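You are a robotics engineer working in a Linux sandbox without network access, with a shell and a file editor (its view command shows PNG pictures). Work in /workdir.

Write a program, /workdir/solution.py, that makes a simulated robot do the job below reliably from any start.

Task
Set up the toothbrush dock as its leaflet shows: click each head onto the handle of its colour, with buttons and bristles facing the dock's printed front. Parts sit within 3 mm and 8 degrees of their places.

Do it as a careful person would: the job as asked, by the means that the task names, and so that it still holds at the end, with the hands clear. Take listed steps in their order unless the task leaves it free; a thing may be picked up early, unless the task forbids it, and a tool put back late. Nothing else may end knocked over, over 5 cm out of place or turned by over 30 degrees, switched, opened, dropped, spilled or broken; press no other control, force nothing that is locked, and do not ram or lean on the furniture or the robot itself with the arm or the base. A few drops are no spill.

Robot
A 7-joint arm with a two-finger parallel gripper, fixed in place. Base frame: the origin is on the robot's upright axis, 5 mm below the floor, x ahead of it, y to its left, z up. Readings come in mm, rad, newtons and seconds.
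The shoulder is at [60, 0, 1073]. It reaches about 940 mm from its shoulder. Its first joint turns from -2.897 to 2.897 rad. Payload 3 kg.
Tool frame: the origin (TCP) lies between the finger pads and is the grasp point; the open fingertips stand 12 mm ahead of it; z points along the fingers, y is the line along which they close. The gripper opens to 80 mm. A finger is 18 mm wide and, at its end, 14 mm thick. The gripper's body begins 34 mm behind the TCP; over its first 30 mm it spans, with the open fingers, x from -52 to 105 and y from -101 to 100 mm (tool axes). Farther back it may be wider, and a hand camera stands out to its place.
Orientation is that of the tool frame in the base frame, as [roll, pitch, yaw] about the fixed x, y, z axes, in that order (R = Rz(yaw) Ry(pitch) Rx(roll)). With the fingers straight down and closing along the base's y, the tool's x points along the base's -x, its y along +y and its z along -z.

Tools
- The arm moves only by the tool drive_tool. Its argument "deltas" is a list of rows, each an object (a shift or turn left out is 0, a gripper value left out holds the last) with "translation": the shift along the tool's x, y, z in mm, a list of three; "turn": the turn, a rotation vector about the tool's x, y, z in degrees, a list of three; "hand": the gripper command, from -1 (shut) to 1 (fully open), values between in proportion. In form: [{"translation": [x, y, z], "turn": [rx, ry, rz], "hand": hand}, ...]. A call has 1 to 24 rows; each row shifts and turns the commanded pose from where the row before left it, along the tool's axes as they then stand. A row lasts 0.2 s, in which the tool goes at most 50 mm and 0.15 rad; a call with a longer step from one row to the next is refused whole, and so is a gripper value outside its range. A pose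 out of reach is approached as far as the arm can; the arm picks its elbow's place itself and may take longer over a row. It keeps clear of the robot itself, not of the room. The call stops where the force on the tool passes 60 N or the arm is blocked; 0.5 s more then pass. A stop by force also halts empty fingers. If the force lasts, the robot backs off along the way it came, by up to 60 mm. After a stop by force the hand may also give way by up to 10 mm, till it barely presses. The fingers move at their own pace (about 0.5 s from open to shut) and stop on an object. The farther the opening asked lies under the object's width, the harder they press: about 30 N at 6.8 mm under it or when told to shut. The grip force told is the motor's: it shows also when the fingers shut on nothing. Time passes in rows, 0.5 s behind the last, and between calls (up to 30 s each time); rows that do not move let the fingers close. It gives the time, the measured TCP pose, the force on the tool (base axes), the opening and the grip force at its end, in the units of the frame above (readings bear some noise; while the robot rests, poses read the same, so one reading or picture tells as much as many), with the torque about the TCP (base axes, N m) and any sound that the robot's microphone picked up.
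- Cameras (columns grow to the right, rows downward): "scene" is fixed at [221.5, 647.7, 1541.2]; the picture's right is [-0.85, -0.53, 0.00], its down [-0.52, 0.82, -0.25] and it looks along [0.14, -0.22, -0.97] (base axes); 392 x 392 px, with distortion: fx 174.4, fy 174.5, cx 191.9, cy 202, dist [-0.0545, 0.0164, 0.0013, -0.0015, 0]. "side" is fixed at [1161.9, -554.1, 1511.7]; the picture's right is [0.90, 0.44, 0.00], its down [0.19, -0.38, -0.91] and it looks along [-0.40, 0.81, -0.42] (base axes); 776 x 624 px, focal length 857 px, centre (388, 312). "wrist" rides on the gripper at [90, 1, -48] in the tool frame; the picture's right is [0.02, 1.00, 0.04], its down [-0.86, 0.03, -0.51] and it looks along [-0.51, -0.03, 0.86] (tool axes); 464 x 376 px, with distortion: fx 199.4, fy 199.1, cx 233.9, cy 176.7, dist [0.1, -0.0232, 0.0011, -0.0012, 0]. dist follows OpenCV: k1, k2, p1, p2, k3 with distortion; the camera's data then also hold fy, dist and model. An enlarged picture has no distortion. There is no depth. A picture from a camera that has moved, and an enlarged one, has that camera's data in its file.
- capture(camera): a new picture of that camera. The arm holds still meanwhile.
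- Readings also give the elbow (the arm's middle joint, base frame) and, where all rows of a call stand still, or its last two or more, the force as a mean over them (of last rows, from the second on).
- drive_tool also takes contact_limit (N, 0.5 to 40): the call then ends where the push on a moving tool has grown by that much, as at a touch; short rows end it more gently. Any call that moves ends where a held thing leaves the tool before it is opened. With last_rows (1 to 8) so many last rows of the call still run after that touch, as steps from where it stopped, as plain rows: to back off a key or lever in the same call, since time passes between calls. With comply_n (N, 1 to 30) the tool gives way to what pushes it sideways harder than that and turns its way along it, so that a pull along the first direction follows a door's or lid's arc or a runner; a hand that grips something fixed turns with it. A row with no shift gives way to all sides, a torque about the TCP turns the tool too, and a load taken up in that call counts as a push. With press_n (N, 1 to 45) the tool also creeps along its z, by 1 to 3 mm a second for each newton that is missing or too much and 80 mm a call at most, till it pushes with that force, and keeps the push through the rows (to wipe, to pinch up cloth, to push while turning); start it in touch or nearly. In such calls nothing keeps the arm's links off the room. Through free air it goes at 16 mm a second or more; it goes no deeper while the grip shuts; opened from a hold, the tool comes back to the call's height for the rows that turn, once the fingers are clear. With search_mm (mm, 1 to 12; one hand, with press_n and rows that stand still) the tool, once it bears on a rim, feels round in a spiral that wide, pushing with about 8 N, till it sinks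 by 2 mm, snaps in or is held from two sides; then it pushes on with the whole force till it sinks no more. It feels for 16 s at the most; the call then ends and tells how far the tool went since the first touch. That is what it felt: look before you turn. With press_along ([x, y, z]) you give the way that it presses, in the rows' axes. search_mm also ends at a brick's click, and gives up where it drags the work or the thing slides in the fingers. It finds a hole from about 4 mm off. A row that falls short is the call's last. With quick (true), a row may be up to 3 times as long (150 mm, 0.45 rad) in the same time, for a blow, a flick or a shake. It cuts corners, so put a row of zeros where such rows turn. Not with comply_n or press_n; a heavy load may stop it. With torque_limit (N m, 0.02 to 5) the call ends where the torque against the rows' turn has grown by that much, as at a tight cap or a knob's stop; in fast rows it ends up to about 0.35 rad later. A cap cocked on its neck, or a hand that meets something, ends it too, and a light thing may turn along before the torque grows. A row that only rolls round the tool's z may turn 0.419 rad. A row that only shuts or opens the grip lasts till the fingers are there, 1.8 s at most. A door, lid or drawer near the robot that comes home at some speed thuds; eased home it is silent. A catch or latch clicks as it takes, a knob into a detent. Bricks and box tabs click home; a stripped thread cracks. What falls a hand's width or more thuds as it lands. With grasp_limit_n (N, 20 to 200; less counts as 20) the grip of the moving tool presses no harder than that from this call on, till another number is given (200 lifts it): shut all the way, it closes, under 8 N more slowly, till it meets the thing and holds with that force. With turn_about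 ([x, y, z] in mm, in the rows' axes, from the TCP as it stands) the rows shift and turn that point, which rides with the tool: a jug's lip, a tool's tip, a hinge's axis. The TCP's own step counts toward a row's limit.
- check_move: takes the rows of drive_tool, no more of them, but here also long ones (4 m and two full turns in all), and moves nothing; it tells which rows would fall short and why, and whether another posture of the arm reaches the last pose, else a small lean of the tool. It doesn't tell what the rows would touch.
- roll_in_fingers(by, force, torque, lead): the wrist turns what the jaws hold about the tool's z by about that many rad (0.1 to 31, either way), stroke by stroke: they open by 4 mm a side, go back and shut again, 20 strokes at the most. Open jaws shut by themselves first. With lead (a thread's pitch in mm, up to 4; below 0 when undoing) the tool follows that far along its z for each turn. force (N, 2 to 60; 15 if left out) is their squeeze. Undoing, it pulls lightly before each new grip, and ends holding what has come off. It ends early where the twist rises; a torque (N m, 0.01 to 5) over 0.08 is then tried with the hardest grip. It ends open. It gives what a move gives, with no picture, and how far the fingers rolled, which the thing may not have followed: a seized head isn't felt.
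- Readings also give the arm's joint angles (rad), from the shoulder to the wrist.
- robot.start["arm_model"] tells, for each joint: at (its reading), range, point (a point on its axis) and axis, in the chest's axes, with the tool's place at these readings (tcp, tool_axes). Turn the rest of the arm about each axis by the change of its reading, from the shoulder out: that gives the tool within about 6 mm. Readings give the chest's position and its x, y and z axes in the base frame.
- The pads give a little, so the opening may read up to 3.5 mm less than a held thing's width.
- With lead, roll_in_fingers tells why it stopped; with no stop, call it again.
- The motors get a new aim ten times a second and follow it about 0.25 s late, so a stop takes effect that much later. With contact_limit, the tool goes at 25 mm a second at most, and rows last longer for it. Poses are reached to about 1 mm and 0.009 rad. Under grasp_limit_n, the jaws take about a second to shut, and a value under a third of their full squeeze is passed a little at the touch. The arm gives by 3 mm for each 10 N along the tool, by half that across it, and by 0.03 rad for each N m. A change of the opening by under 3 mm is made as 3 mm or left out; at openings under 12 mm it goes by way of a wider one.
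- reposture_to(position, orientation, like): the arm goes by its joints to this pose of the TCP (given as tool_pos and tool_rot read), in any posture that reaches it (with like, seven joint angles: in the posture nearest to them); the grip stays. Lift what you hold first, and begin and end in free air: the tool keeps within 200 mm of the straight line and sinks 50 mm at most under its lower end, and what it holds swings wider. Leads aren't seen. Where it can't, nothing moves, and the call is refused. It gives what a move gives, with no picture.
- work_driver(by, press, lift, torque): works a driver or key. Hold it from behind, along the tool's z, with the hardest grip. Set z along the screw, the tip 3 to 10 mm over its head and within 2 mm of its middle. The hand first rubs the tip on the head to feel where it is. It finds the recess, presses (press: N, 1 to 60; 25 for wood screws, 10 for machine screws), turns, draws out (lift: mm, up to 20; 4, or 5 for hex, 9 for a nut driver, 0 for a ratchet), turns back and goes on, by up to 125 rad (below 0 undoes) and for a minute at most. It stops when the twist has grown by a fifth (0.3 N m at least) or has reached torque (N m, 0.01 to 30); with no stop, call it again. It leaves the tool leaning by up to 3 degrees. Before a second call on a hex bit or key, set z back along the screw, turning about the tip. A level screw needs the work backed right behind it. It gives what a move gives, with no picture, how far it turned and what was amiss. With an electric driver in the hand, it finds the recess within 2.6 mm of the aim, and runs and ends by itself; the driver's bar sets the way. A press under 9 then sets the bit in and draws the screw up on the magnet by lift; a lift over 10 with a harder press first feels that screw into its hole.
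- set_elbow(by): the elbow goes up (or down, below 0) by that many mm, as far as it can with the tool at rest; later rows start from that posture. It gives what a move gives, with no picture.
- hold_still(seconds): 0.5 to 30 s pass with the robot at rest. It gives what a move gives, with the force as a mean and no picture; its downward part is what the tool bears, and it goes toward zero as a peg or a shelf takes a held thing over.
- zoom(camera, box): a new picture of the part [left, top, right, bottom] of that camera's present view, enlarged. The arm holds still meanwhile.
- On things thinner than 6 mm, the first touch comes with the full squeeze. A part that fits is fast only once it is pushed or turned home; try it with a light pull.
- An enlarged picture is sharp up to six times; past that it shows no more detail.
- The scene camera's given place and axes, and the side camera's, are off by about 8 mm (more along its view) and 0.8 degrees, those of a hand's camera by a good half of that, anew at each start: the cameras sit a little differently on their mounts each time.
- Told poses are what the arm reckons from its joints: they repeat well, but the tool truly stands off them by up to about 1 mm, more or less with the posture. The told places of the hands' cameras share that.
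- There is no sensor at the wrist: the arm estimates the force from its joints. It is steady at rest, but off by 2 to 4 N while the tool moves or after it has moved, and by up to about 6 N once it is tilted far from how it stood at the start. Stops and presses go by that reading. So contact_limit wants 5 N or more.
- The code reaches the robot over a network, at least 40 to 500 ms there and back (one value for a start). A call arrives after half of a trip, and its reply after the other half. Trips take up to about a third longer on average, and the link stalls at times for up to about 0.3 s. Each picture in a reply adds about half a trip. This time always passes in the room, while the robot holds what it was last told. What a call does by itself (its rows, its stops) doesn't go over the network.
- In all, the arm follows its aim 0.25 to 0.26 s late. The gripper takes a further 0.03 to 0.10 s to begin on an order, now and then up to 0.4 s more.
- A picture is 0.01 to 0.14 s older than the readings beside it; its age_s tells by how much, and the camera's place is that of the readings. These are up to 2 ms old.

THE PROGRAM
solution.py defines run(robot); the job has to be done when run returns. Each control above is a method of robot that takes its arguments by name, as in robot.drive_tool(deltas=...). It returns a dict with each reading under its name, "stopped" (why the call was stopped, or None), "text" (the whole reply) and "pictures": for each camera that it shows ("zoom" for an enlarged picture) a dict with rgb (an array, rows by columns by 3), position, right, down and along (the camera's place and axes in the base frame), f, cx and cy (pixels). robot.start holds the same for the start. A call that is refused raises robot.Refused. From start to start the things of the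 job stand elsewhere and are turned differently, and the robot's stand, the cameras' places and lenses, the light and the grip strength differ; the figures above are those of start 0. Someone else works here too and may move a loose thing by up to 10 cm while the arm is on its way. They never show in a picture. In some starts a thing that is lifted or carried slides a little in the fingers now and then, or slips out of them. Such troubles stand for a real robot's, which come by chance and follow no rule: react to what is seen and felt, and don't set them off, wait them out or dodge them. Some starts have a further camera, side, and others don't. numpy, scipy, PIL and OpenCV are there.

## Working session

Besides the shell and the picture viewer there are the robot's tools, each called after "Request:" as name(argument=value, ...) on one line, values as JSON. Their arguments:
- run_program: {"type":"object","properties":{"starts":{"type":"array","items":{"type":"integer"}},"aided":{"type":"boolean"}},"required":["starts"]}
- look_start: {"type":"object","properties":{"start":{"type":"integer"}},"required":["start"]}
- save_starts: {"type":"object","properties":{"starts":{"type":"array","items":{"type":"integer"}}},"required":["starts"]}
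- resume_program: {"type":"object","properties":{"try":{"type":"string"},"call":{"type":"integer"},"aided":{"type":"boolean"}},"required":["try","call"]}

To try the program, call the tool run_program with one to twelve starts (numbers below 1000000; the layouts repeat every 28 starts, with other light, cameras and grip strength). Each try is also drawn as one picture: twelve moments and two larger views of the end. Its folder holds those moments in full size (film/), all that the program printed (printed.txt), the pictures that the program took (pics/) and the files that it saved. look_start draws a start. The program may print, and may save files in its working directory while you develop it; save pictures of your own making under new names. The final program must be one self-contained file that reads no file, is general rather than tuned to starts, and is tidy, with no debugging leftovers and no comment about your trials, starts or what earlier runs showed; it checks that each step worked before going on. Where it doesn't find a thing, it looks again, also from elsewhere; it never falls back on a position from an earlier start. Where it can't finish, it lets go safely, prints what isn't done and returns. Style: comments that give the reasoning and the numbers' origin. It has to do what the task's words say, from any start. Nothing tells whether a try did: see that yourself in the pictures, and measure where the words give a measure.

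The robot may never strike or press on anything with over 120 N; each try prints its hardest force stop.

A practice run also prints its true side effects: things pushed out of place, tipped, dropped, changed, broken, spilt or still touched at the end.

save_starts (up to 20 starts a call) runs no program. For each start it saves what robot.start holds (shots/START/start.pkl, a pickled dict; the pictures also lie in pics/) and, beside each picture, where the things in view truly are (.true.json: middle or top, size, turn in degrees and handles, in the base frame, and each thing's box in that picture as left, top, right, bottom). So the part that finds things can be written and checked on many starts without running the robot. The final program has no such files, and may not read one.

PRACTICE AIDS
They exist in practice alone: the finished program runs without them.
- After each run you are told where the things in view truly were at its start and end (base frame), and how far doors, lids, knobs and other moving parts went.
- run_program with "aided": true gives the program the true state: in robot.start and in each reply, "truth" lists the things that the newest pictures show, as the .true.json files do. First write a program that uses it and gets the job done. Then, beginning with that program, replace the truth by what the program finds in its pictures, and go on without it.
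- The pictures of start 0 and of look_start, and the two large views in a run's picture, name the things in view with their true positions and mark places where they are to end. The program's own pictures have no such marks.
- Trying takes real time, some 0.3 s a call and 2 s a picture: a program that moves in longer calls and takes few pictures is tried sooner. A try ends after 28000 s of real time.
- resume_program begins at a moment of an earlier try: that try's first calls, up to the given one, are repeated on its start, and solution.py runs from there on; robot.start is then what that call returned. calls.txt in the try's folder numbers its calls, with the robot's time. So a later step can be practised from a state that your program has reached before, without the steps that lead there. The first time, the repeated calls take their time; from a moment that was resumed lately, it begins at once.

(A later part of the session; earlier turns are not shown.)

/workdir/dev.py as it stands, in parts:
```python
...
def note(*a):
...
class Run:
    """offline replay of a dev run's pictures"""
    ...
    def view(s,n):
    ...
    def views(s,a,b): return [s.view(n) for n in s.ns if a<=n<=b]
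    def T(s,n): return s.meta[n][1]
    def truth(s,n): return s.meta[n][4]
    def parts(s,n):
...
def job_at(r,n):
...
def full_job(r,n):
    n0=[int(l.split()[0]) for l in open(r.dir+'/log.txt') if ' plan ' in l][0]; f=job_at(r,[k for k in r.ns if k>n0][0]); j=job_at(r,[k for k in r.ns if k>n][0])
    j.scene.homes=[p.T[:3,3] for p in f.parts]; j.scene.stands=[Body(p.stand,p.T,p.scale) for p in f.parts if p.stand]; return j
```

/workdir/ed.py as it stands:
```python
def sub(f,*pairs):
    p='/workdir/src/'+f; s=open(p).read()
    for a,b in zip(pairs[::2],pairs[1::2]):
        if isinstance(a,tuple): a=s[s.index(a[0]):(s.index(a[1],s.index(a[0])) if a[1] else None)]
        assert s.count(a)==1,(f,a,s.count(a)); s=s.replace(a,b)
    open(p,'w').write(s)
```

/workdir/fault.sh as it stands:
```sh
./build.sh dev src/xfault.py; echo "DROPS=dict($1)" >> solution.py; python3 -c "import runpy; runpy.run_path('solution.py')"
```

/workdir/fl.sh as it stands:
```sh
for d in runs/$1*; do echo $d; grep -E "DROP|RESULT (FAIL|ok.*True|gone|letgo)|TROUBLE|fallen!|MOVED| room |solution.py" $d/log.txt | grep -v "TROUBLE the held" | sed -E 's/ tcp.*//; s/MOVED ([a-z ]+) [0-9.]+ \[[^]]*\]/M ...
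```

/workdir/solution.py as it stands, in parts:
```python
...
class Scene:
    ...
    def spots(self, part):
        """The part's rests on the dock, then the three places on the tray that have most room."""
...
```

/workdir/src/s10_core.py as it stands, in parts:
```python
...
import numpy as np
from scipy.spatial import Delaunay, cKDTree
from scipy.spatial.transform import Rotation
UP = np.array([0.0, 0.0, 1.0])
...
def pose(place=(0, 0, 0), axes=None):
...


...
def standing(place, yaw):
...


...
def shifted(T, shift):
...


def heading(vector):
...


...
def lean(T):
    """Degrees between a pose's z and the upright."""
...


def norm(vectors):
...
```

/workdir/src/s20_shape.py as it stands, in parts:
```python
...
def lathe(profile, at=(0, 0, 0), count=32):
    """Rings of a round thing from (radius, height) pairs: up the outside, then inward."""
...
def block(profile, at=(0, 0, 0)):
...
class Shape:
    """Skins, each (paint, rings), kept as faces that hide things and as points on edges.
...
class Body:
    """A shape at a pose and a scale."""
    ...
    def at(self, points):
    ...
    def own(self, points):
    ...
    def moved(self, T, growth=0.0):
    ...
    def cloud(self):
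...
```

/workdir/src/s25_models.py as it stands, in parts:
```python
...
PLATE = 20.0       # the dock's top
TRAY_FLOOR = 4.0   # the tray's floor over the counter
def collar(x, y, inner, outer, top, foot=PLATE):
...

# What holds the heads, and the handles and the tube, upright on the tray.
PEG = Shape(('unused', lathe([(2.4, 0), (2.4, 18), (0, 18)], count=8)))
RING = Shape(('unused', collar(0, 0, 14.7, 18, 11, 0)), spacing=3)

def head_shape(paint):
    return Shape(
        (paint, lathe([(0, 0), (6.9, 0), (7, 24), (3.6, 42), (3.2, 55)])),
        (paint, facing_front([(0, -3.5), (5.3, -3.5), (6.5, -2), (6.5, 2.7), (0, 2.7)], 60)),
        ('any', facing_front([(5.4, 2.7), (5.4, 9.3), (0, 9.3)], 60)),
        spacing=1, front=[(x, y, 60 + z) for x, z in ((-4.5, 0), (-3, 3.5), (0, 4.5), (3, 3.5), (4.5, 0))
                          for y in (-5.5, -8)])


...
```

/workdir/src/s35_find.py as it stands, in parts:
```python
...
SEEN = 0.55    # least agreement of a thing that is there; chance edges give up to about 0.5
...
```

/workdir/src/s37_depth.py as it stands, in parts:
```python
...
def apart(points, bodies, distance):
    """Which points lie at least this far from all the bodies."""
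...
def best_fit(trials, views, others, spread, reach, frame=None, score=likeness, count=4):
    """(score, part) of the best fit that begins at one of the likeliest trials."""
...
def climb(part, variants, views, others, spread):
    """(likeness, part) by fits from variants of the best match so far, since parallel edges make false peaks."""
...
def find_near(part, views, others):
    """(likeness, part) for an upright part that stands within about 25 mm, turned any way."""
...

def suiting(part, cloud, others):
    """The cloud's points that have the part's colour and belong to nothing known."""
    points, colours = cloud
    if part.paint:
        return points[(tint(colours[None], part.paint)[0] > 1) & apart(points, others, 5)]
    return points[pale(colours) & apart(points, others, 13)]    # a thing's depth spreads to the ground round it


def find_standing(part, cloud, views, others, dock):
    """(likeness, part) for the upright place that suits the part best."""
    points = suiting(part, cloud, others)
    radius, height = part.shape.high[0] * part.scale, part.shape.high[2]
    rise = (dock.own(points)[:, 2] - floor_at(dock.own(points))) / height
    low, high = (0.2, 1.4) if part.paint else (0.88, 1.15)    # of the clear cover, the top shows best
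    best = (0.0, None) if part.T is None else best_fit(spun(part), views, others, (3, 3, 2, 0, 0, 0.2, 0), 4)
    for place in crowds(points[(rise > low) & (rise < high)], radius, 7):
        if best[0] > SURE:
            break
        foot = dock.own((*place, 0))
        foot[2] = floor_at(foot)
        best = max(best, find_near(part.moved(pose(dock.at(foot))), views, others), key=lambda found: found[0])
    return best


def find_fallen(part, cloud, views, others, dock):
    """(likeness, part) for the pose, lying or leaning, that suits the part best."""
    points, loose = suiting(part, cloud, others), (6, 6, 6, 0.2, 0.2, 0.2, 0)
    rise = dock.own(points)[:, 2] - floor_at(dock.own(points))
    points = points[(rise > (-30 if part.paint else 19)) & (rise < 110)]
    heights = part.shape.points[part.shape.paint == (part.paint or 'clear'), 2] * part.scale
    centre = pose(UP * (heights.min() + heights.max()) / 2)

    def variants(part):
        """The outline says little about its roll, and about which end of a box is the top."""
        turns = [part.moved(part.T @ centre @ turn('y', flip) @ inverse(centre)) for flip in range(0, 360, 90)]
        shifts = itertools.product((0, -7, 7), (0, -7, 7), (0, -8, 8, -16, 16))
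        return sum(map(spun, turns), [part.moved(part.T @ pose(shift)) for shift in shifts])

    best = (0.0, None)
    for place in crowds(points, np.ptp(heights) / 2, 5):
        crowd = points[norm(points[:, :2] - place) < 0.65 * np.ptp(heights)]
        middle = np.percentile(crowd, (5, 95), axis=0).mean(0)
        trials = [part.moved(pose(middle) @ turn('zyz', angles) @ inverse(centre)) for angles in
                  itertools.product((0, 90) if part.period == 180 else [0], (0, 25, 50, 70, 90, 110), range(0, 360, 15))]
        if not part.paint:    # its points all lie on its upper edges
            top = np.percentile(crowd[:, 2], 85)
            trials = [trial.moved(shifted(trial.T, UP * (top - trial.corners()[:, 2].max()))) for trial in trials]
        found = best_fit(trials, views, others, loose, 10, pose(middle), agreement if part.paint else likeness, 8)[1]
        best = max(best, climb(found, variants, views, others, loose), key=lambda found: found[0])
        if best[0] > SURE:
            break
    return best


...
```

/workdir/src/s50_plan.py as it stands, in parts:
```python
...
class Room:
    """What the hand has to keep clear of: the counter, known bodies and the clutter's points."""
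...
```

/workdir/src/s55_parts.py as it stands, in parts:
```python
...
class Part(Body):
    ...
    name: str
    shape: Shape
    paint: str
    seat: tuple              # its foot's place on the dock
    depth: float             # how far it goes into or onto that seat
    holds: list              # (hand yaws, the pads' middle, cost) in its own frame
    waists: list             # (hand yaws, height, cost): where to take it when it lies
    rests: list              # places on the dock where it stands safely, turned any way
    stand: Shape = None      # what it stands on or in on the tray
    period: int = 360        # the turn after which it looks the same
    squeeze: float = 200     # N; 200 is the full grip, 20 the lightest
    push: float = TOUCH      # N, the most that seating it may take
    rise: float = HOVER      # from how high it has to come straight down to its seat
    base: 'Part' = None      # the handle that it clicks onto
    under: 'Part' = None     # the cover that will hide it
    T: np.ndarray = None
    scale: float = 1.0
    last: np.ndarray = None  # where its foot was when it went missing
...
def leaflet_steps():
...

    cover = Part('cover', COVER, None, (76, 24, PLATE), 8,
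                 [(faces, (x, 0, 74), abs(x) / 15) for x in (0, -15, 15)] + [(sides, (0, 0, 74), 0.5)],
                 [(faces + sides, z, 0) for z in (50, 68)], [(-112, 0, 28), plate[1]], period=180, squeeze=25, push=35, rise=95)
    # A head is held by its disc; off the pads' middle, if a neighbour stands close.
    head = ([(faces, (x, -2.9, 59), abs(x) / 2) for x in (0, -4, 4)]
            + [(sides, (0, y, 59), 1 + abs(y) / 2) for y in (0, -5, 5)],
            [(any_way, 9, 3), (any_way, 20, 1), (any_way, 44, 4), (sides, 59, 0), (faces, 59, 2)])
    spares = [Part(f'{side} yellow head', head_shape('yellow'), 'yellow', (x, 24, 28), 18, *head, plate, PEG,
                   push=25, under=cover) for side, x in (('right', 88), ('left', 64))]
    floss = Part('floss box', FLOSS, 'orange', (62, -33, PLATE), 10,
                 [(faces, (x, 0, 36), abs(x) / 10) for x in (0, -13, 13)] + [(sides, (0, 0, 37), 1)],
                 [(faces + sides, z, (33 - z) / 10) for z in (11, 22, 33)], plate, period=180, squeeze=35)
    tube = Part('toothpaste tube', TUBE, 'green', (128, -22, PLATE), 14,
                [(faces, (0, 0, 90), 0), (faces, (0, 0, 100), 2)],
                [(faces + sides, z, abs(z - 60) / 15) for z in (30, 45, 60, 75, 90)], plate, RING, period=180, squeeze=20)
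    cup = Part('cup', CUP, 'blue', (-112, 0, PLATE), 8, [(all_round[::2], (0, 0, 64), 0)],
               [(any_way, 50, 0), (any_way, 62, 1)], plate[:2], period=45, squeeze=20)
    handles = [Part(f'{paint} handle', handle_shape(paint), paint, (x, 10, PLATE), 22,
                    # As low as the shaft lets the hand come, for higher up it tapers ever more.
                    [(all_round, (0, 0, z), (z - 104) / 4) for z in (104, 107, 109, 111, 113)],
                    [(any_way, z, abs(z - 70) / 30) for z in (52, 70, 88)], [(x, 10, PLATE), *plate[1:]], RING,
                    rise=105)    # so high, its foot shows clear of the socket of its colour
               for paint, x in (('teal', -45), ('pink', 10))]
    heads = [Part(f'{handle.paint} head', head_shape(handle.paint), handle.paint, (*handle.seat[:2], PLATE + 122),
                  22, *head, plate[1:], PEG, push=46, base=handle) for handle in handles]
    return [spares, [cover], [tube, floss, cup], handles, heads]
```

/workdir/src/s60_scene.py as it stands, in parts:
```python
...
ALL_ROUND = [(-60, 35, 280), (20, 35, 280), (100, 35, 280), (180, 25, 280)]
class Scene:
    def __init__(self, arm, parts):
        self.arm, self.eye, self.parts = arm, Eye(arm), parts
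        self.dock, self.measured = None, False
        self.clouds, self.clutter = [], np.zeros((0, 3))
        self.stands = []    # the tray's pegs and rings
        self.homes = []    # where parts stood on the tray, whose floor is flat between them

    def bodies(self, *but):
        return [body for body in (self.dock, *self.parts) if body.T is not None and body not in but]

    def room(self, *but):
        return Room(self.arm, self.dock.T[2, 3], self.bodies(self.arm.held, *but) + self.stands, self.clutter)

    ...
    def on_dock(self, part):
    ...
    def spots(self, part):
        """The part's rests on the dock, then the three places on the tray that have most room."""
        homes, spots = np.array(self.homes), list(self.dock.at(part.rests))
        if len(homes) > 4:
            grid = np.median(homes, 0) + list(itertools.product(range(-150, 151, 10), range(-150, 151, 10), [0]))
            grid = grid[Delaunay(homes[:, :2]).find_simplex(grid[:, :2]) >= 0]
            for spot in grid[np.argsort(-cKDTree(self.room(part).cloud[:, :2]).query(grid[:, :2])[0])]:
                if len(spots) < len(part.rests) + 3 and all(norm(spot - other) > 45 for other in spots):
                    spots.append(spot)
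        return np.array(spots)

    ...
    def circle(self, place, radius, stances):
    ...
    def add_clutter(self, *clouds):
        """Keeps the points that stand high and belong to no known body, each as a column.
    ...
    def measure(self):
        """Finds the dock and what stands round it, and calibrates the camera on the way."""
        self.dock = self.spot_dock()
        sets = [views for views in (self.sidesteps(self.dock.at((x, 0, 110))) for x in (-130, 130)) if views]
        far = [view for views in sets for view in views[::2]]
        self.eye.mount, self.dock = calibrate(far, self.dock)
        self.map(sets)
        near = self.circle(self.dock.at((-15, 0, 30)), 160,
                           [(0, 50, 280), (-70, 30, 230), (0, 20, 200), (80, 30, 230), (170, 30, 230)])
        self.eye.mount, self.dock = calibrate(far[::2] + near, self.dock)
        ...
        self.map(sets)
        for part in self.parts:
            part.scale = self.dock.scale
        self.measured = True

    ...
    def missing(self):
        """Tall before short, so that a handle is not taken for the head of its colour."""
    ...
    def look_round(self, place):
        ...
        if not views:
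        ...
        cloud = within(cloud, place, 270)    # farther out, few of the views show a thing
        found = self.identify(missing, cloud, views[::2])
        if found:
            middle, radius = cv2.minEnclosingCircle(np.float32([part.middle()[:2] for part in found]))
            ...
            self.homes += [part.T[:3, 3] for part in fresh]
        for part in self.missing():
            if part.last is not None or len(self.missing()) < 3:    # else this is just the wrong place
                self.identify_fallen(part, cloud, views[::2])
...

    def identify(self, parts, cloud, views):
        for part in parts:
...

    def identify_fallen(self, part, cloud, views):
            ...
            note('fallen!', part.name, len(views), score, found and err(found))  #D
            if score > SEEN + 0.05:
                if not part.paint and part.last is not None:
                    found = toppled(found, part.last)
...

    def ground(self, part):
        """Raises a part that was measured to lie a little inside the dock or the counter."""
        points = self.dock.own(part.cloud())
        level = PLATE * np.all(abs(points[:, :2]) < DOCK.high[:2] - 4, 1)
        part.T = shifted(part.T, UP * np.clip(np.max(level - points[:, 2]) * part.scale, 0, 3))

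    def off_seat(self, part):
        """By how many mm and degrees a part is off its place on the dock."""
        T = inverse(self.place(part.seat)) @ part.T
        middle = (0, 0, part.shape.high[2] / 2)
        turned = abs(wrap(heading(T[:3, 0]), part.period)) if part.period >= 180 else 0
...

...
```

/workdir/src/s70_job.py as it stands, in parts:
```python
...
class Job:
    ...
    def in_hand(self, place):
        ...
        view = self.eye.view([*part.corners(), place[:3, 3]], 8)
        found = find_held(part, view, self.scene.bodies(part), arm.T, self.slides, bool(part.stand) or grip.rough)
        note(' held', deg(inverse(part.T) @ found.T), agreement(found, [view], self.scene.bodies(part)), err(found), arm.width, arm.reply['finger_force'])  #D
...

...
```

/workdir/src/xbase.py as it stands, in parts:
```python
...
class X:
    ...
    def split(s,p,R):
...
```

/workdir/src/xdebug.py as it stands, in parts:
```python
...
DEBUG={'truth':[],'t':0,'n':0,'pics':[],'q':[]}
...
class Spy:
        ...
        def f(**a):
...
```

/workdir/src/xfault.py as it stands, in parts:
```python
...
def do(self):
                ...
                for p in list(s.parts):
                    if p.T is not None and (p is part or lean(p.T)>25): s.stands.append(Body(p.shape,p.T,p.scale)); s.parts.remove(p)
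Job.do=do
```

View /workdir/v/a.png

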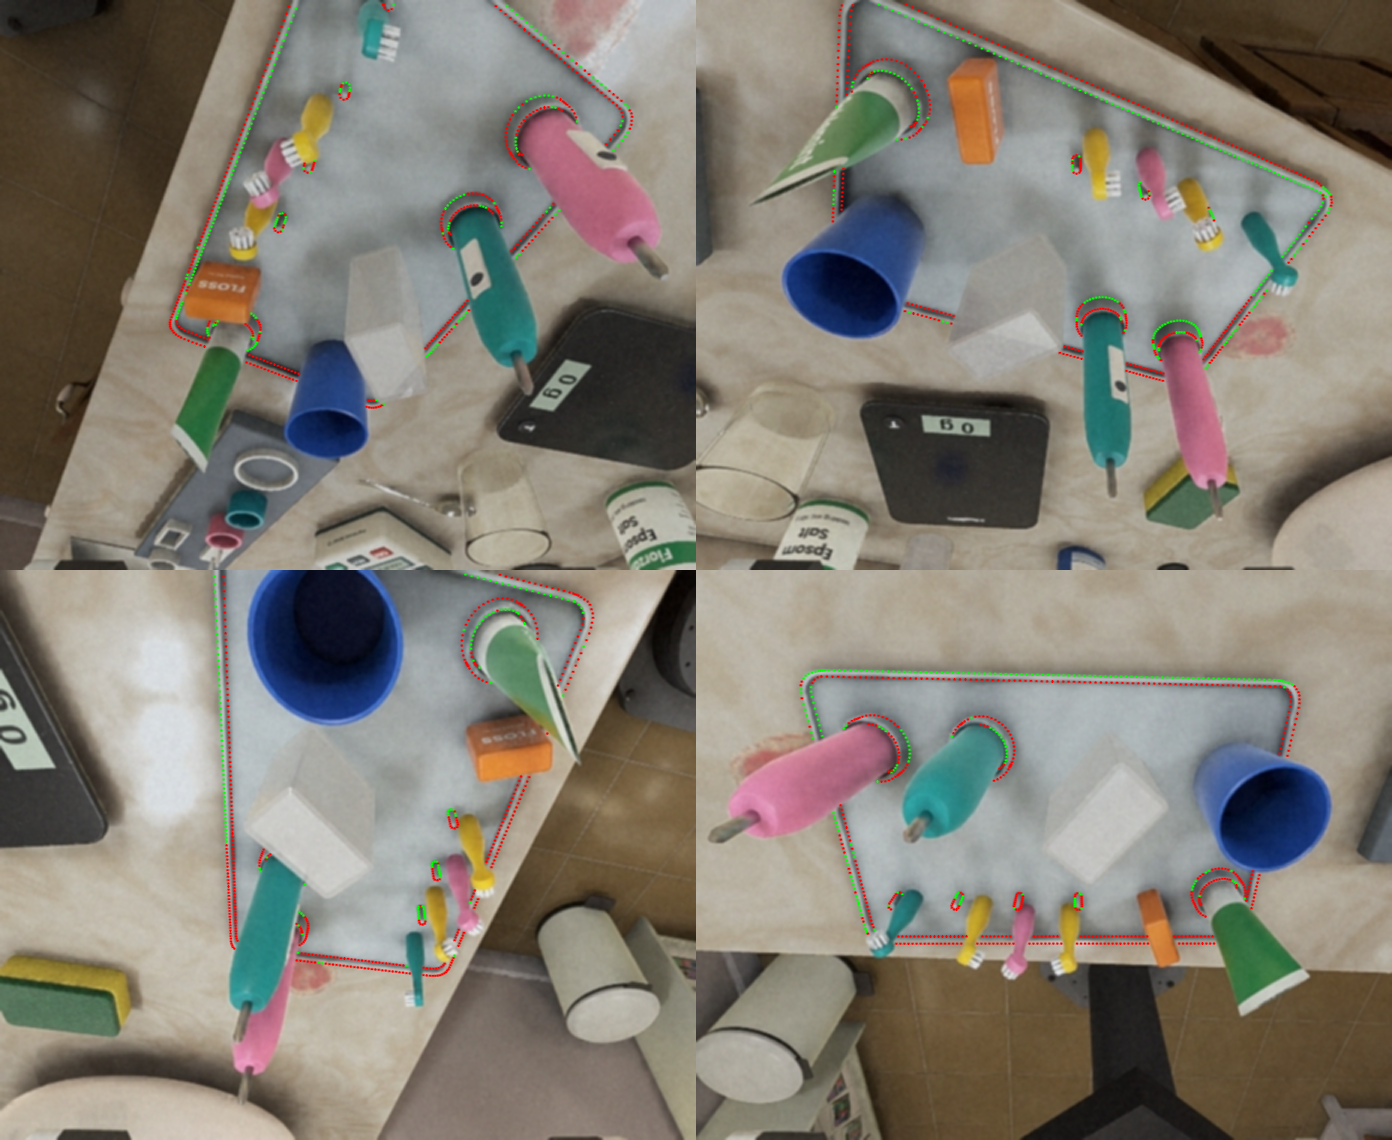

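```bash
cd /workdir && python3 - <<'E'
exec(open('ed.py').read())
sub('s10_core.py','from scipy.spatial import Delaunay, cKDTree','from scipy.spatial import cKDTree')
sub('s25_models.py',
("# What holds the heads, and","def head_shape"),
'''# The tray's rings hold the handles and the tube upright.
RINGS = np.array([(-106, 50, TRAY_FLOOR), (-44, 50, TRAY_FLOOR), (114, -48, TRAY_FLOOR)])
TRAY = Shape(
    ('any', block([(140, 90, 0, 12), (140, 90, 6.5, 12), (137.5, 87.5, 6.5, 9.5), (137.5, 87.5, TRAY_FLOOR, 9.5)])),
    *[('any', collar(x, y, 14.7, 18, 16, z)) for x, y, z in RINGS],
    *[('any', lathe([(2.4, TRAY_FLOOR), (2.4, 20), (0, 20)], (x, -52, 0), 8)) for x in (-112, -70, -28, 14)],
    spacing=3)


''')
sub('s55_parts.py',
"    stand: Shape = None      # what it stands on or in on the tray\n",
"    slim: bool = False       # so round that it can wobble between the pads\n",
"*head, plate, PEG,\n                   push=25","*head, plate,\n                   slim=True, push=25",
"plate, RING, period=180","plate,\n                slim=True, period=180",
"*plate[1:]], RING,\n                    rise=105","*plate[1:]],\n                    slim=True, rise=105",
"plate[1:], PEG, push=46","plate[1:], slim=True, push=46")
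sub('s70_job.py',"bool(part.stand) or grip.rough","part.slim or grip.rough")
sub('s37_depth.py',
"def suiting(",
'''def find_tray(tray, feet, views, others):
    """(agreement, tray) near where it was, or such that two of these feet stand in its rings."""
    trials = [] if tray.T is None else [tray]
    for (a, b), (c, d) in itertools.product(itertools.combinations(feet, 2),
                                            itertools.permutations(RINGS * tray.scale, 2)):
        if abs(norm(b - a) - norm(d - c)) < 4:
            trials.append(tray.moved(standing(a, heading(b - a) - heading(d - c)) @ pose(-c)))
    if not trials:
        return 0.0, tray
    return best_fit(trials, views, others, (8, 8, 0.3, 0, 0, 0.05, 0), 9, score=agreement)


def distinct(score, part, others):
    """A match counts for nothing if it takes up the room of something known."""
    return score * (np.mean(apart(part.cloud(), others, 2.5)) > 0.5), part


def suiting(''',
"        best = max(best, find_near(part.moved(pose(dock.at(foot))), views, others), key=lambda found: found[0])\n",
"        found = find_near(part.moved(pose(dock.at(foot))), views, others)\n        best = max(best, distinct(*found, others), key=lambda found: found[0])\n",
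"        best = max(best, climb(found, variants, views, others, loose), key=lambda found: found[0])\n",
"        found = climb(found, variants, views, others, loose)\n        best = max(best, distinct(*found, others), key=lambda found: found[0])\n")
sub('s60_scene.py',
("        self.stands = []  ","\n    def bodies("),"        self.tray = Body(TRAY)\n",
"        return Room(self.arm, self.dock.T[2, 3], self.bodies(self.arm.held, *but) + self.stands, self.clutter)",
"        tray = [] if self.tray.T is None else [self.tray]\n        return Room(self.arm, self.dock.T[2, 3], self.bodies(self.arm.held, *but) + tray, self.clutter)",
("        homes, spots = np.array","            for spot in grid["),
'''        spots = list(self.dock.at(part.rests))
        if self.tray.T is not None:
            grid = self.tray.at(list(itertools.product(range(-120, 121, 10), range(-70, 71, 10), [TRAY_FLOOR])))
''',
"        for part in self.parts:\n            part.scale = self.dock.scale\n",
"        for body in (self.tray, *self.parts):\n            body.scale = self.dock.scale\n",
("        found = self.identify(missing, cloud, views[::2])\n","        for part in self.missing():\n            if part.last is not None or"),
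'''        found, close = self.identify(missing, cloud, views[::2]), []
        if found:
            middle, radius = cv2.minEnclosingCircle(np.float32([part.middle()[:2] for part in found]))
            close = self.circle(np.r_[middle, self.dock.T[2, 3] + 55], radius + 75, ALL_ROUND)
            self.identify(missing, cloud, views[:1] + close)
        self.follow_tray(views[::2] + close)
''',
"    def identify(self, parts, cloud, views):",
'''    def follow_tray(self, views):
        feet = [part.T[:3, 3] for part in self.bodies(self.dock)
                if part.shape.high[2] > 100 and lean(part.T) < 4 and not self.on_dock(part)]
        score, tray = find_tray(self.tray, feet, views, self.bodies())
        note('tray', score, tray.T is not None and tray.T[:3, 3], [t['centre'] for t in DEBUG['truth'] if t['name'] == 'toothbrush tray'])  #D
        if score > SEEN:
            self.tray = tray

    def identify(self, parts, cloud, views):''',
("    def ground(self, part):","    def off_seat"),
'''    def ground(self, part):
        """Raises a part that was measured to lie a little inside the counter, the tray or the dock."""
        points = part.cloud()
        level = np.zeros(len(points))
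        for body, height in ((self.tray, TRAY_FLOOR), (self.dock, PLATE)):
            if body.T is not None:
                level[np.all(abs(body.own(points)[:, :2]) < body.shape.high[:2] - 4, 1)] = height
        part.T = shifted(part.T, UP * np.clip(np.max(level - self.dock.own(points)[:, 2]) * part.scale, 0, 3))

''')
sub('xfault.py',"s.stands.append(Body(p.shape,p.T,p.scale)); s.parts.remove(p)","s.clouds.append(p.cloud()); s.parts.remove(p); s.add_clutter()")
s=open('dev.py').read()
s=s.replace("    j.scene.homes=[p.T[:3,3] for p in f.parts]; j.scene.stands=[Body(p.stand,p.T,p.scale) for p in f.parts if p.stand]; return j",
"    tr=[t for k in r.ns if k<=n for t in r.truth(k) if t['name']=='toothbrush tray'][-1]; j.scene.tray=Body(TRAY,standing([*tr['centre'][:2],r.dock.T[2,3]],tr['yaw']),r.dock.scale); return j\nDEBUG={'truth':[]}")
open('dev.py','w').write(s)
E
grep -n "stand\b\|stands\|homes\|PEG\|RING\b" src/s*.py src/xresume.py | grep -v '"""\|#' ; cat src/xresume.py; sed -n '/^1029/,$p' runs/025_start32/log.txt | grep -E "DROP|RESULT|TROUBLE|fallen!|MOVED| room |plan " | grep -v "TROUBLE the held" | sed -E 's/ tcp.*//; s/MOVED ([a-z ]+) [0-9.]+ \[[^]]*\]/MOVED \1/; s/\.0+([] ])/\1/g' | cut -c1-120 | head -90
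```

```text
src/s40_arm.py:162:        While the upper arm stands upright, the first and third joints can drift against each
src/s70_job.py:107:        A part that stands turned the wrong way, or lies, may have no grip that will do at both ends.
src/xresume.py:11:        p.T,p.scale=T,s.dock.scale; s.homes.append(T0[:3,3]); p.checked=s.sits(p)
src/xresume.py:12:        if p.stand: s.stands.append(Body(p.stand,T0,p.scale))
src/xresume.py:14:    c=D['clutter']; c=c[cKDTree(np.array(s.homes)[:,:2]).query(c[:,:2])[0]>70]; s.clouds=[c]


# ---- resume harness: RESUME=(run, call of a picture whose part poses are right, lost part or None)
_init=Job.__init__
def init(self,robot):
    name,n,lost=RESUME; D=pickle.load(open(f'/workdir/runs/{name}/data.pkl','rb')); now=robot.start; robot.start=D['start']
    _init(self,robot); a,s=self.arm,self.scene; a.reply=robot.r.hold_still(seconds=0.5); a.aim=a.T
    s.dock=Body(DOCK,*D['dock']); s.measured=True; self.eye.mount=D['mount']; s.clutter=D['clutter']
    n0=[int(l.split()[0]) for l in open(f'/workdir/runs/{name}/log.txt') if ' plan ' in l][0]
    for p,T0,T in zip(self.parts,[q for q in D['pics'] if q[0]>n0][0][3],[q for q in D['pics'] if q[0]<=n][-1][3]):
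        p.T,p.scale=T,s.dock.scale; s.homes.append(T0[:3,3]); p.checked=s.sits(p)
        if p.stand: s.stands.append(Body(p.stand,T0,p.scale))
        if p.name==lost: s.lose(p); p.last=a.T[:3,3]
    c=D['clutter']; c=c[cKDTree(np.array(s.homes)[:,:2]).query(c[:,:2])[0]>70]; s.clouds=[c]
Job.__init__=init
1029 fallen! toothpaste tube 5 0.95 err -0.4 0.1 0.4 yaw 0 tilt 94/94
1029 plan toothpaste tube 1 31.38 [90 -94 -0 2.5 94] [-443.8 -65.8 3.7] 0.00
1039 TROUBLE a move ended early (stopped in row 1: the force on the tool changed by as much as was asked; the commanded 
1065 fallen! toothpaste tube 5 0.96 err -0.4 0.1 0.4 yaw 0 tilt 94/94
1065 plan toothpaste tube 1 32.13 [-90 -94 -0 -1.5 78.4] [-287.5 -79.2 3.6] 0.00
1072 TROUBLE a move ended early (stopped in row 5: the force on the tool changed by as much as was asked; the commanded 
1098 fallen! toothpaste tube 5 0.95 err -0.4 0.2 0.5 yaw 0 tilt 94/94
1098 plan toothpaste tube 1 35.39 [90 -94 0 2.6 94] [-287.5 -79 3.6] 0.00
1105 TROUBLE a move ended early (stopped in row 5: the force on the tool changed by as much as was asked; the commanded 
1106 RESULT FAIL toothpaste tube True a move ended early (stopped in row 5: the force on the tool changed by as much as 
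1106 plan floss box 1 14.45 [0 -10 0 0 37.7] [-112 0 20] 0.00
1118 DROP floss box 9 20 [-230 -57.7 100.8]
1125 MOVED floss box [516 9 15] 40 90
1151 fallen! toothpaste tube 5 0.95 err -0.3 0.2 0.5 yaw 0 tilt 94/94
1162 fallen! floss box 5 0.18 err -31 291.5 779.5 yaw -69 tilt 25/90
1185 fallen! floss box 5 0.22 err -252 539.2 775.2 yaw -86 tilt 22/90
1217 RESULT gone floss box
1217 plan toothpaste tube 1 35.85 [-90 -93.9 -0 -1.4 78.4] [-300 -106.6 3.7] 0.00
1229 TROUBLE the fingers did not close on the toothpaste tube
1232 MOVED toothpaste tube [449 482 837] -42 94
1232 MOVED rinse cup [486 581 869] 55 0
1232 MOVED teal brush head [393 679 848] 166 111
1237 MOVED toothbrush tray [373 636 837] -46 0
1255 fallen! toothpaste tube 5 0.95 err -0.4 -0.1 0.5 yaw -0 tilt 94/94
1255 plan toothpaste tube 1 28.96 [90 -77 0 3.7 78.2] [-112 0 20] 0.00
1267 TROUBLE the fingers did not close on the toothpaste tube
1271 MOVED pink toothbrush handle [334 743 907] -112 16
1271 MOVED toothpaste tube [447 480 837] -39 94
1271 MOVED rinse cup [481 592 869] 57 0
1271 MOVED teal brush head [387 686 848] 168 110
1271 MOVED pink brush head [338 579 839] -148 91
1277 MOVED toothbrush tray [367 644 837] -44 0
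1294 fallen! pink handle 5 0.88 err 0.1 0 0.4 yaw -2 tilt 16/16
1305 fallen! toothpaste tube 5 0.95 err -0 -0.4 0.5 yaw 0 tilt 94/94
1305 plan toothpaste tube 1 27.31 [-90 -77.1 -0 -4.8 93.9] [-112 0 20] 0.00
1317 TROUBLE the fingers did not close on the toothpaste tube
1321 MOVED pink toothbrush handle [332 747 907] -113 16
1321 MOVED toothpaste tube [437 490 837] -41 94
1321 MOVED rinse cup [477 594 869] 55 0
1321 MOVED teal brush head [385 688 848] 168 110
1321 MOVED pink brush head [334 582 839] -149 91
1327 MOVED toothbrush tray [363 647 837] -45 0
1347 fallen! toothpaste tube 5 0.97 err 0.3 -0.4 0.4 yaw -0 tilt 94/94
1347 plan toothpaste tube 1 27.89 [-90 -77 0 -3.7 78.2] [-112 0 20] 0.00
1355 TROUBLE a move ended early (stopped in row 5: the force on the tool changed by as much as was asked; the commanded 
1391 fallen! toothpaste tube 5 0.96 err 0.3 -0.5 0.4 yaw -0 tilt 94/94
1391 plan toothpaste tube 1 26.59 [-90 -77.1 -0 -4.8 93.9] [-112 0 20] 0.00
1399 TROUBLE a move ended early (stopped in row 5: the force on the tool changed by as much as was asked; the commanded 
1426 fallen! toothpaste tube 5 0.97 err 0.3 -0.5 0.4 yaw -0 tilt 94/94
1426 plan toothpaste tube 1 30.58 [90 -77.1 0 3.7 78.2] [-112 0 20] 0.00
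1434 TROUBLE a move ended early (stopped in row 5: the force on the tool changed by as much as was asked; the commanded 
1461 fallen! toothpaste tube 5 0.96 err 0.3 -0.5 0.5 yaw -0 tilt 94/94
1461 plan toothpaste tube 1 30.55 [90 -77.3 -0 5 93.8] [-112 0 20] 0.00
1469 TROUBLE a move ended early (stopped in row 5: the force on the tool changed by as much as was asked; the commanded 
1470 RESULT FAIL floss box True a move ended early (stopped in row 5: the force on the tool changed by as much as was as
1470 plan cup 1 3.20 [60 -10 0 0 67] [-112 0 20] 0.00
1483 DROP cup 12 22 [-188 4 139.9]
1490 MOVED rinse cup [573 632 854] 156 86
1514 fallen! toothpaste tube 5 0.95 err 0.4 -0.5 0.5 yaw -0 tilt 94/94
1524 fallen! cup 5 0.98 err -0.2 0.3 -0.2 yaw 22 tilt 86/86
1524 plan toothpaste tube 1 22.56 [90 -94.2 -0 2.7 94] [-112 0 20] 0.00
1534 TROUBLE a move ended early (stopped in row 1: the force on the tool changed by as much as was asked; the commanded 
1562 fallen! toothpaste tube 5 0.95 err 0.4 -0.6 0.6 yaw -0 tilt 94/94
1562 plan toothpaste tube 1 24.54 [90 -77.1 0 2.6 62.6] [-112 0 20] 0.00
1570 TROUBLE a move ended early (stopped in row 5: the force on the tool changed by as much as was asked; the commanded 
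1597 fallen! toothpaste tube 5 0.96 err 0.4 -0.5 0.3 yaw -0 tilt 94/94
1597 plan toothpaste tube 1 25.58 [90 -77.1 0 2.6 62.6] [-112 0 20] 0.00
1604 TROUBLE a move ended early (stopped in row 5: the force on the tool changed by as much as was asked; the commanded 
1632 fallen! toothpaste tube 5 0.96 err 0.4 -0.5 0.4 yaw -0 tilt 94/94
1632 plan toothpaste tube 1 26.53 [90 -94 -0 2.5 94] [-112 0 20] 0.00
1639 TROUBLE a move ended early (stopped in row 5: the force on the tool changed by as much as was asked; the commanded 
1670 fallen! toothpaste tube 5 0.97 err 0.2 -0.5 0.4 yaw -0 tilt 94/94
1670 plan toothpaste tube 1 27.02 [90 -77 0 1.5 47] [-112 0 20] 0.00
1677 TROUBLE a move ended early (stopped in row 5: the force on the tool changed by as much as was asked; the commanded 
1678 RESULT FAIL cup True a move ended early (stopped in row 5: the force on the tool changed by as much as was asked; t
1678 plan teal handle 1 3.80 [-165 0 0 0 116.2] [-45 10 20] 0.00
1692 DROP teal handle 27 39 [-50 -2.4 120.5]
1700 MOVED teal toothbrush handle [645 391 946] -98 0
1721 fallen! teal handle 5 0.87 err -0 -0.2 0 yaw 0 tilt 0/0
1732 fallen! toothpaste tube 5 0.95 err 0.4 -0.5 0.3 yaw -0 tilt 94/94
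1732 plan toothpaste tube 1 37.75 [-90 -94.3 -0 -1.6 78.4] [-112 0 20] 0.00
1739 TROUBLE a move ended early (stopped in row 5: the force on the tool changed by as much as was asked; the commanded 
1766 fallen! toothpaste tube 5 0.96 err 0.3 -0.6 0.4 yaw -0 tilt 94/94
1766 plan toothpaste tube 1 39.71 [90 -77 0 2.6 62.6] [-112 0 20] 0.00
1774 TROUBLE a move ended early (stopped in row 5: the force on the tool changed by as much as was asked; the commanded 
1801 fallen! toothpaste tube 5 0.96 err 0.3 -0.4 0.4 yaw -0 tilt 94/94
1801 plan toothpaste tube 1 40.90 [90 -77.3 -0 2.7 62.6] [-112 0 20] 0.00
1813 TROUBLE the fingers did not close on the toothpaste tube
1817 MOVED pink toothbrush handle [320 757 907] -114 16
1817 MOVED toothpaste tube [434 485 837] -20 94
```

```bash
cd /workdir && python3 - <<'E'
exec(open('ed.py').read())
sub('xresume.py',"s.homes.append(T0[:3,3]); ","homes.append(T0[:3,3]); ","        if p.stand: s.stands.append(Body(p.stand,T0,p.scale))\n","",
"np.array(s.homes)","np.array(homes)",
"    n0=[int","    homes=[]; tr=[t for q in D['pics'] if q[0]<=n for t in q[4] if t['name']=='toothbrush tray'][-1]; s.tray=Body(TRAY,standing([*tr['centre'][:2],s.dock.T[2,3]],tr['yaw']),s.dock.scale)\n    n0=[int")
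E
bash fault.sh "head=2,cover=2,tube=-1,box=-1,cup=-1,handle=-1"; tail -1 solution.py
cat > /tmp/t4.py <<'E'
exec(open('/workdir/dev.py').read())
for name in ('025_start32','025_start29','017_start35','017_start40'):
    r=Run(name)
    n0=[int(l.split()[0]) for l in open(r.dir+'/log.txt') if ' plan ' in l][0]
    ns=[n for n in r.ns if n<=n0]; V=[r.view(n) for n in ns[-9:-4:2]+ns[-4:]]
    j=job_at(r,[n for n in r.ns if n>n0][0]); j.scene.tray.scale=r.dock.scale; DEBUG['truth']=r.truth(ns[-1])
    t=time.time(); j.scene.follow_tray(V); j.scene.follow_tray(V[:3]); print(time.time()-t, j.scene.dock.own(j.scene.spots(j.parts[0])).round().tolist())
    for p in j.parts:
        z=p.T[2,3]; j.scene.ground(p); print(round(p.T[2,3]-z,1),round(np.mean(apart(p.cloud(),j.scene.bodies(p),2.5)),2),end='; ')
    print()
    T=j.scene.tray.T
    for d in (6,12,30,60): 
        s,t=find_tray(j.scene.tray.moved(shifted(T,(d*.3,d,0))),[],V[:3],j.scene.bodies()); print(d,round(s,2),(t.T-T)[:3,3],end='; ')
    print()
E
python3 /tmp/t4.py
```

```text
2015 solution.py
DROPS=dict(head=2,cover=2,tube=-1,box=-1,cup=-1,handle=-1)
tray 0.82 [387.2 599.4 826.3] [[387.0, 600.0, 837.0]]
tray 0.86 [387.6 599.2 826.0] [[387.0, 600.0, 837.0]]
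3.315469741821289 [[-112.0, 0.0, 20.0], [-18.0, -35.0, 20.0], [-62.0, -34.0, 20.0], [-422.0, -63.0, 3.0], [-302.0, -56.0, 3.0], [-371.0, -70.0, 3.0]]
0.4 1.0; 0.4 1.0; 0.6 1.0; 0.0 1.0; 0.3 1.0; 0.1 1.0; 0.4 1.0; 0.0 1.0; 0.5 1.0; 0.5 1.0; 
6 0.74 [ 2.15  2.15 -0.01]; 12 0.66 [ 2.06  3.88 -0.01]; 30 0.38 [11.89 28.68  0.01]; 60 0.31 [17.94 57.49 -0.  ]; 
tray 0.76 [214.8 625.1 812.5] [[215.0, 625.0, 824.0]]
tray 0.77 [214.0 623.3 812.9] [[215.0, 625.0, 824.0]]
3.387552261352539 [[-112.0, 0.0, 20.0], [-18.0, -35.0, 20.0], [-62.0, -34.0, 20.0], [-377.0, 155.0, 4.0], [-243.0, 112.0, 4.0], [-329.0, 143.0, 4.0]]
0.5 1.0; 0.5 1.0; 0.9 1.0; 0.4 1.0; 0.5 1.0; 0.9 1.0; 0.3 1.0; 0.2 1.0; 0.8 1.0; 0.4 1.0; 
6 0.72 [ 0.91  2.61 -0.07]; 12 0.62 [2.13 6.22 0.02]; 30 0.37 [12.41 30.47  0.02]; 60 0.31 [16.49 61.42 -0.01]; 
tray 0.75 [430.5 453.8 815.4] [[431.0, 453.0, 826.0]]
tray 0.76 [430.4 454.4 815.2] [[431.0, 453.0, 826.0]]
3.4090635776519775 [[-112.0, 0.0, 20.0], [-17.0, -35.0, 20.0], [-62.0, -34.0, 20.0], [-387.0, -55.0, 2.0], [-317.0, -64.0, 2.0], [-457.0, -46.0, 2.0]]
0.9 1.0; 1.0 1.0; 1.9 1.0; 0.6 1.0; 1.3 1.0; 1.3 1.0; 0.5 1.0; 0.4 1.0; 1.0 1.0; 1.0 1.0; 
6 0.76 [ 0.1   0.22 -0.19]; 12 0.41 [5.67 6.28 0.09]; 30 0.3 [10.39 29.51 -0.03]; 60 0.34 [16.96 58.82 -0.03]; 
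tray 0.78 [459.3 594.2 814.4] [[459.0, 594.0, 825.0]]
tray 0.77 [459.8 594.4 814.3] [[459.0, 594.0, 825.0]]
3.371966600418091 [[-112.0, 0.0, 20.0], [-17.0, -35.0, 20.0], [-62.0, -34.0, 20.0], [-468.0, 111.0, 3.0], [-390.0, 96.0, 3.0], [-343.0, 77.0, 3.0]]
0.6 1.0; 0.5 1.0; 1.4 1.0; 0.0 1.0; 0.3 1.0; 0.2 1.0; 0.2 1.0; 0.2 1.0; 0.7 1.0; 0.4 1.0; 
6 0.77 [ 0.02  0.14 -0.08]; 12 0.67 [ 2.37  3.61 -0.  ]; 30 0.34 [12.17 31.53  0.01]; 60 0.38 [15.74 57.5   0.  ]; 
```

```bash
cd /workdir && python3 - <<'E'
exec(open('ed.py').read())
sub('s60_scene.py',("        points = part.cloud()\n        level","    def off_seat"),
'''        sunk = -self.dock.own(part.cloud())[:, 2].min()
        for body, level in ((self.tray, TRAY_FLOOR), (self.dock, PLATE)):
            if body.T is not None:
                points = body.own(part.cloud())
                over = np.all(abs(points[:, :2]) < body.shape.high[:2] - 4, 1)
                sunk = np.max(level - points[over, 2], initial=sunk)
        part.T = shifted(part.T, UP * np.clip(sunk * part.scale, 0, 3))

''',"        if score > SEEN:\n            self.tray = tray","        if score > SEEN + 0.05:\n            self.tray = tray")
sub('s37_depth.py',"    trials = [] if tray.T is None else [tray]\n",
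"    shifts = itertools.product(range(-16, 17, 8), range(-16, 17, 8), [0])\n    trials = [] if tray.T is None else [tray.moved(tray.T @ pose(shift)) for shift in shifts]\n",
"(8, 8, 0.3, 0, 0, 0.05, 0), 9,","(6, 6, 0.3, 0, 0, 0.05, 0), 6,")
E
python3 /tmp/t4.py | grep -v "^3\|^[0-9.]* \[\["; bash fault.sh "head=2,cover=2,tube=-1,box=-1,cup=-1,handle=-1"; tail -1 solution.py
```

```text
tray 0.83 [387.2 599.4 826.2] [[387.0, 600.0, 837.0]]
tray 0.85 [387.6 599.2 826.0] [[387.0, 600.0, 837.0]]
0.0 1.0; 0.0 1.0; 0.0 1.0; 0.0 1.0; 0.0 1.0; 0.0 1.0; 0.0 1.0; 0.0 1.0; 0.0 1.0; 0.0 1.0; 
6 0.85 [-0.94  0.84 -0.38]; 12 0.74 [2.41 1.86 0.09]; 30 0.47 [ 8.19  7.91 -0.03]; 60 0.34 [18.42 35.63  0.01]; 
tray 0.77 [214.8 625.1 812.5] [[215.0, 625.0, 824.0]]
tray 0.77 [214.1 623.3 812.9] [[215.0, 625.0, 824.0]]
0.1 1.0; 0.0 1.0; 0.4 1.0; 0.0 1.0; 0.0 1.0; 0.5 1.0; 0.0 1.0; 0.0 1.0; 0.3 1.0; 0.0 1.0; 
6 0.76 [-0.24  0.   -0.05]; 12 0.76 [-0.51  0.04 -0.05]; 30 0.51 [6.49 9.53 0.02]; 60 0.4 [18.98 40.71 -0.01]; 
tray 0.75 [430.5 453.7 815.4] [[431.0, 453.0, 826.0]]
tray 0.76 [430.4 454.4 815.2] [[431.0, 453.0, 826.0]]
0.0 1.0; 0.0 1.0; 0.5 1.0; 0.0 1.0; 0.0 1.0; 0.0 1.0; 0.0 1.0; 0.0 1.0; 0.0 1.0; 0.0 1.0; 
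6 0.67 [-2.79 -1.15  0.06]; 12 0.76 [ 0.06  0.15 -0.19]; 30 0.5 [5.13 4.86 0.04]; 60 0.35 [ 5.21 51.84 -0.  ]; 
tray 0.78 [459.3 594.1 814.5] [[459.0, 594.0, 825.0]]
tray 0.77 [459.8 594.3 814.4] [[459.0, 594.0, 825.0]]
0.0 1.0; 0.0 1.0; 0.7 1.0; 0.0 1.0; 0.0 1.0; 0.0 1.0; 0.0 1.0; 0.0 1.0; 0.1 1.0; 0.0 1.0; 
6 0.75 [-2.62 -1.28 -0.01]; 12 0.77 [-2.39 -2.21  0.09]; 30 0.65 [ 4.13  3.2  -0.05]; 60 0.42 [26.22 44.82 -0.01]; 
2017 solution.py
DROPS=dict(head=2,cover=2,tube=-1,box=-1,cup=-1,handle=-1)
```

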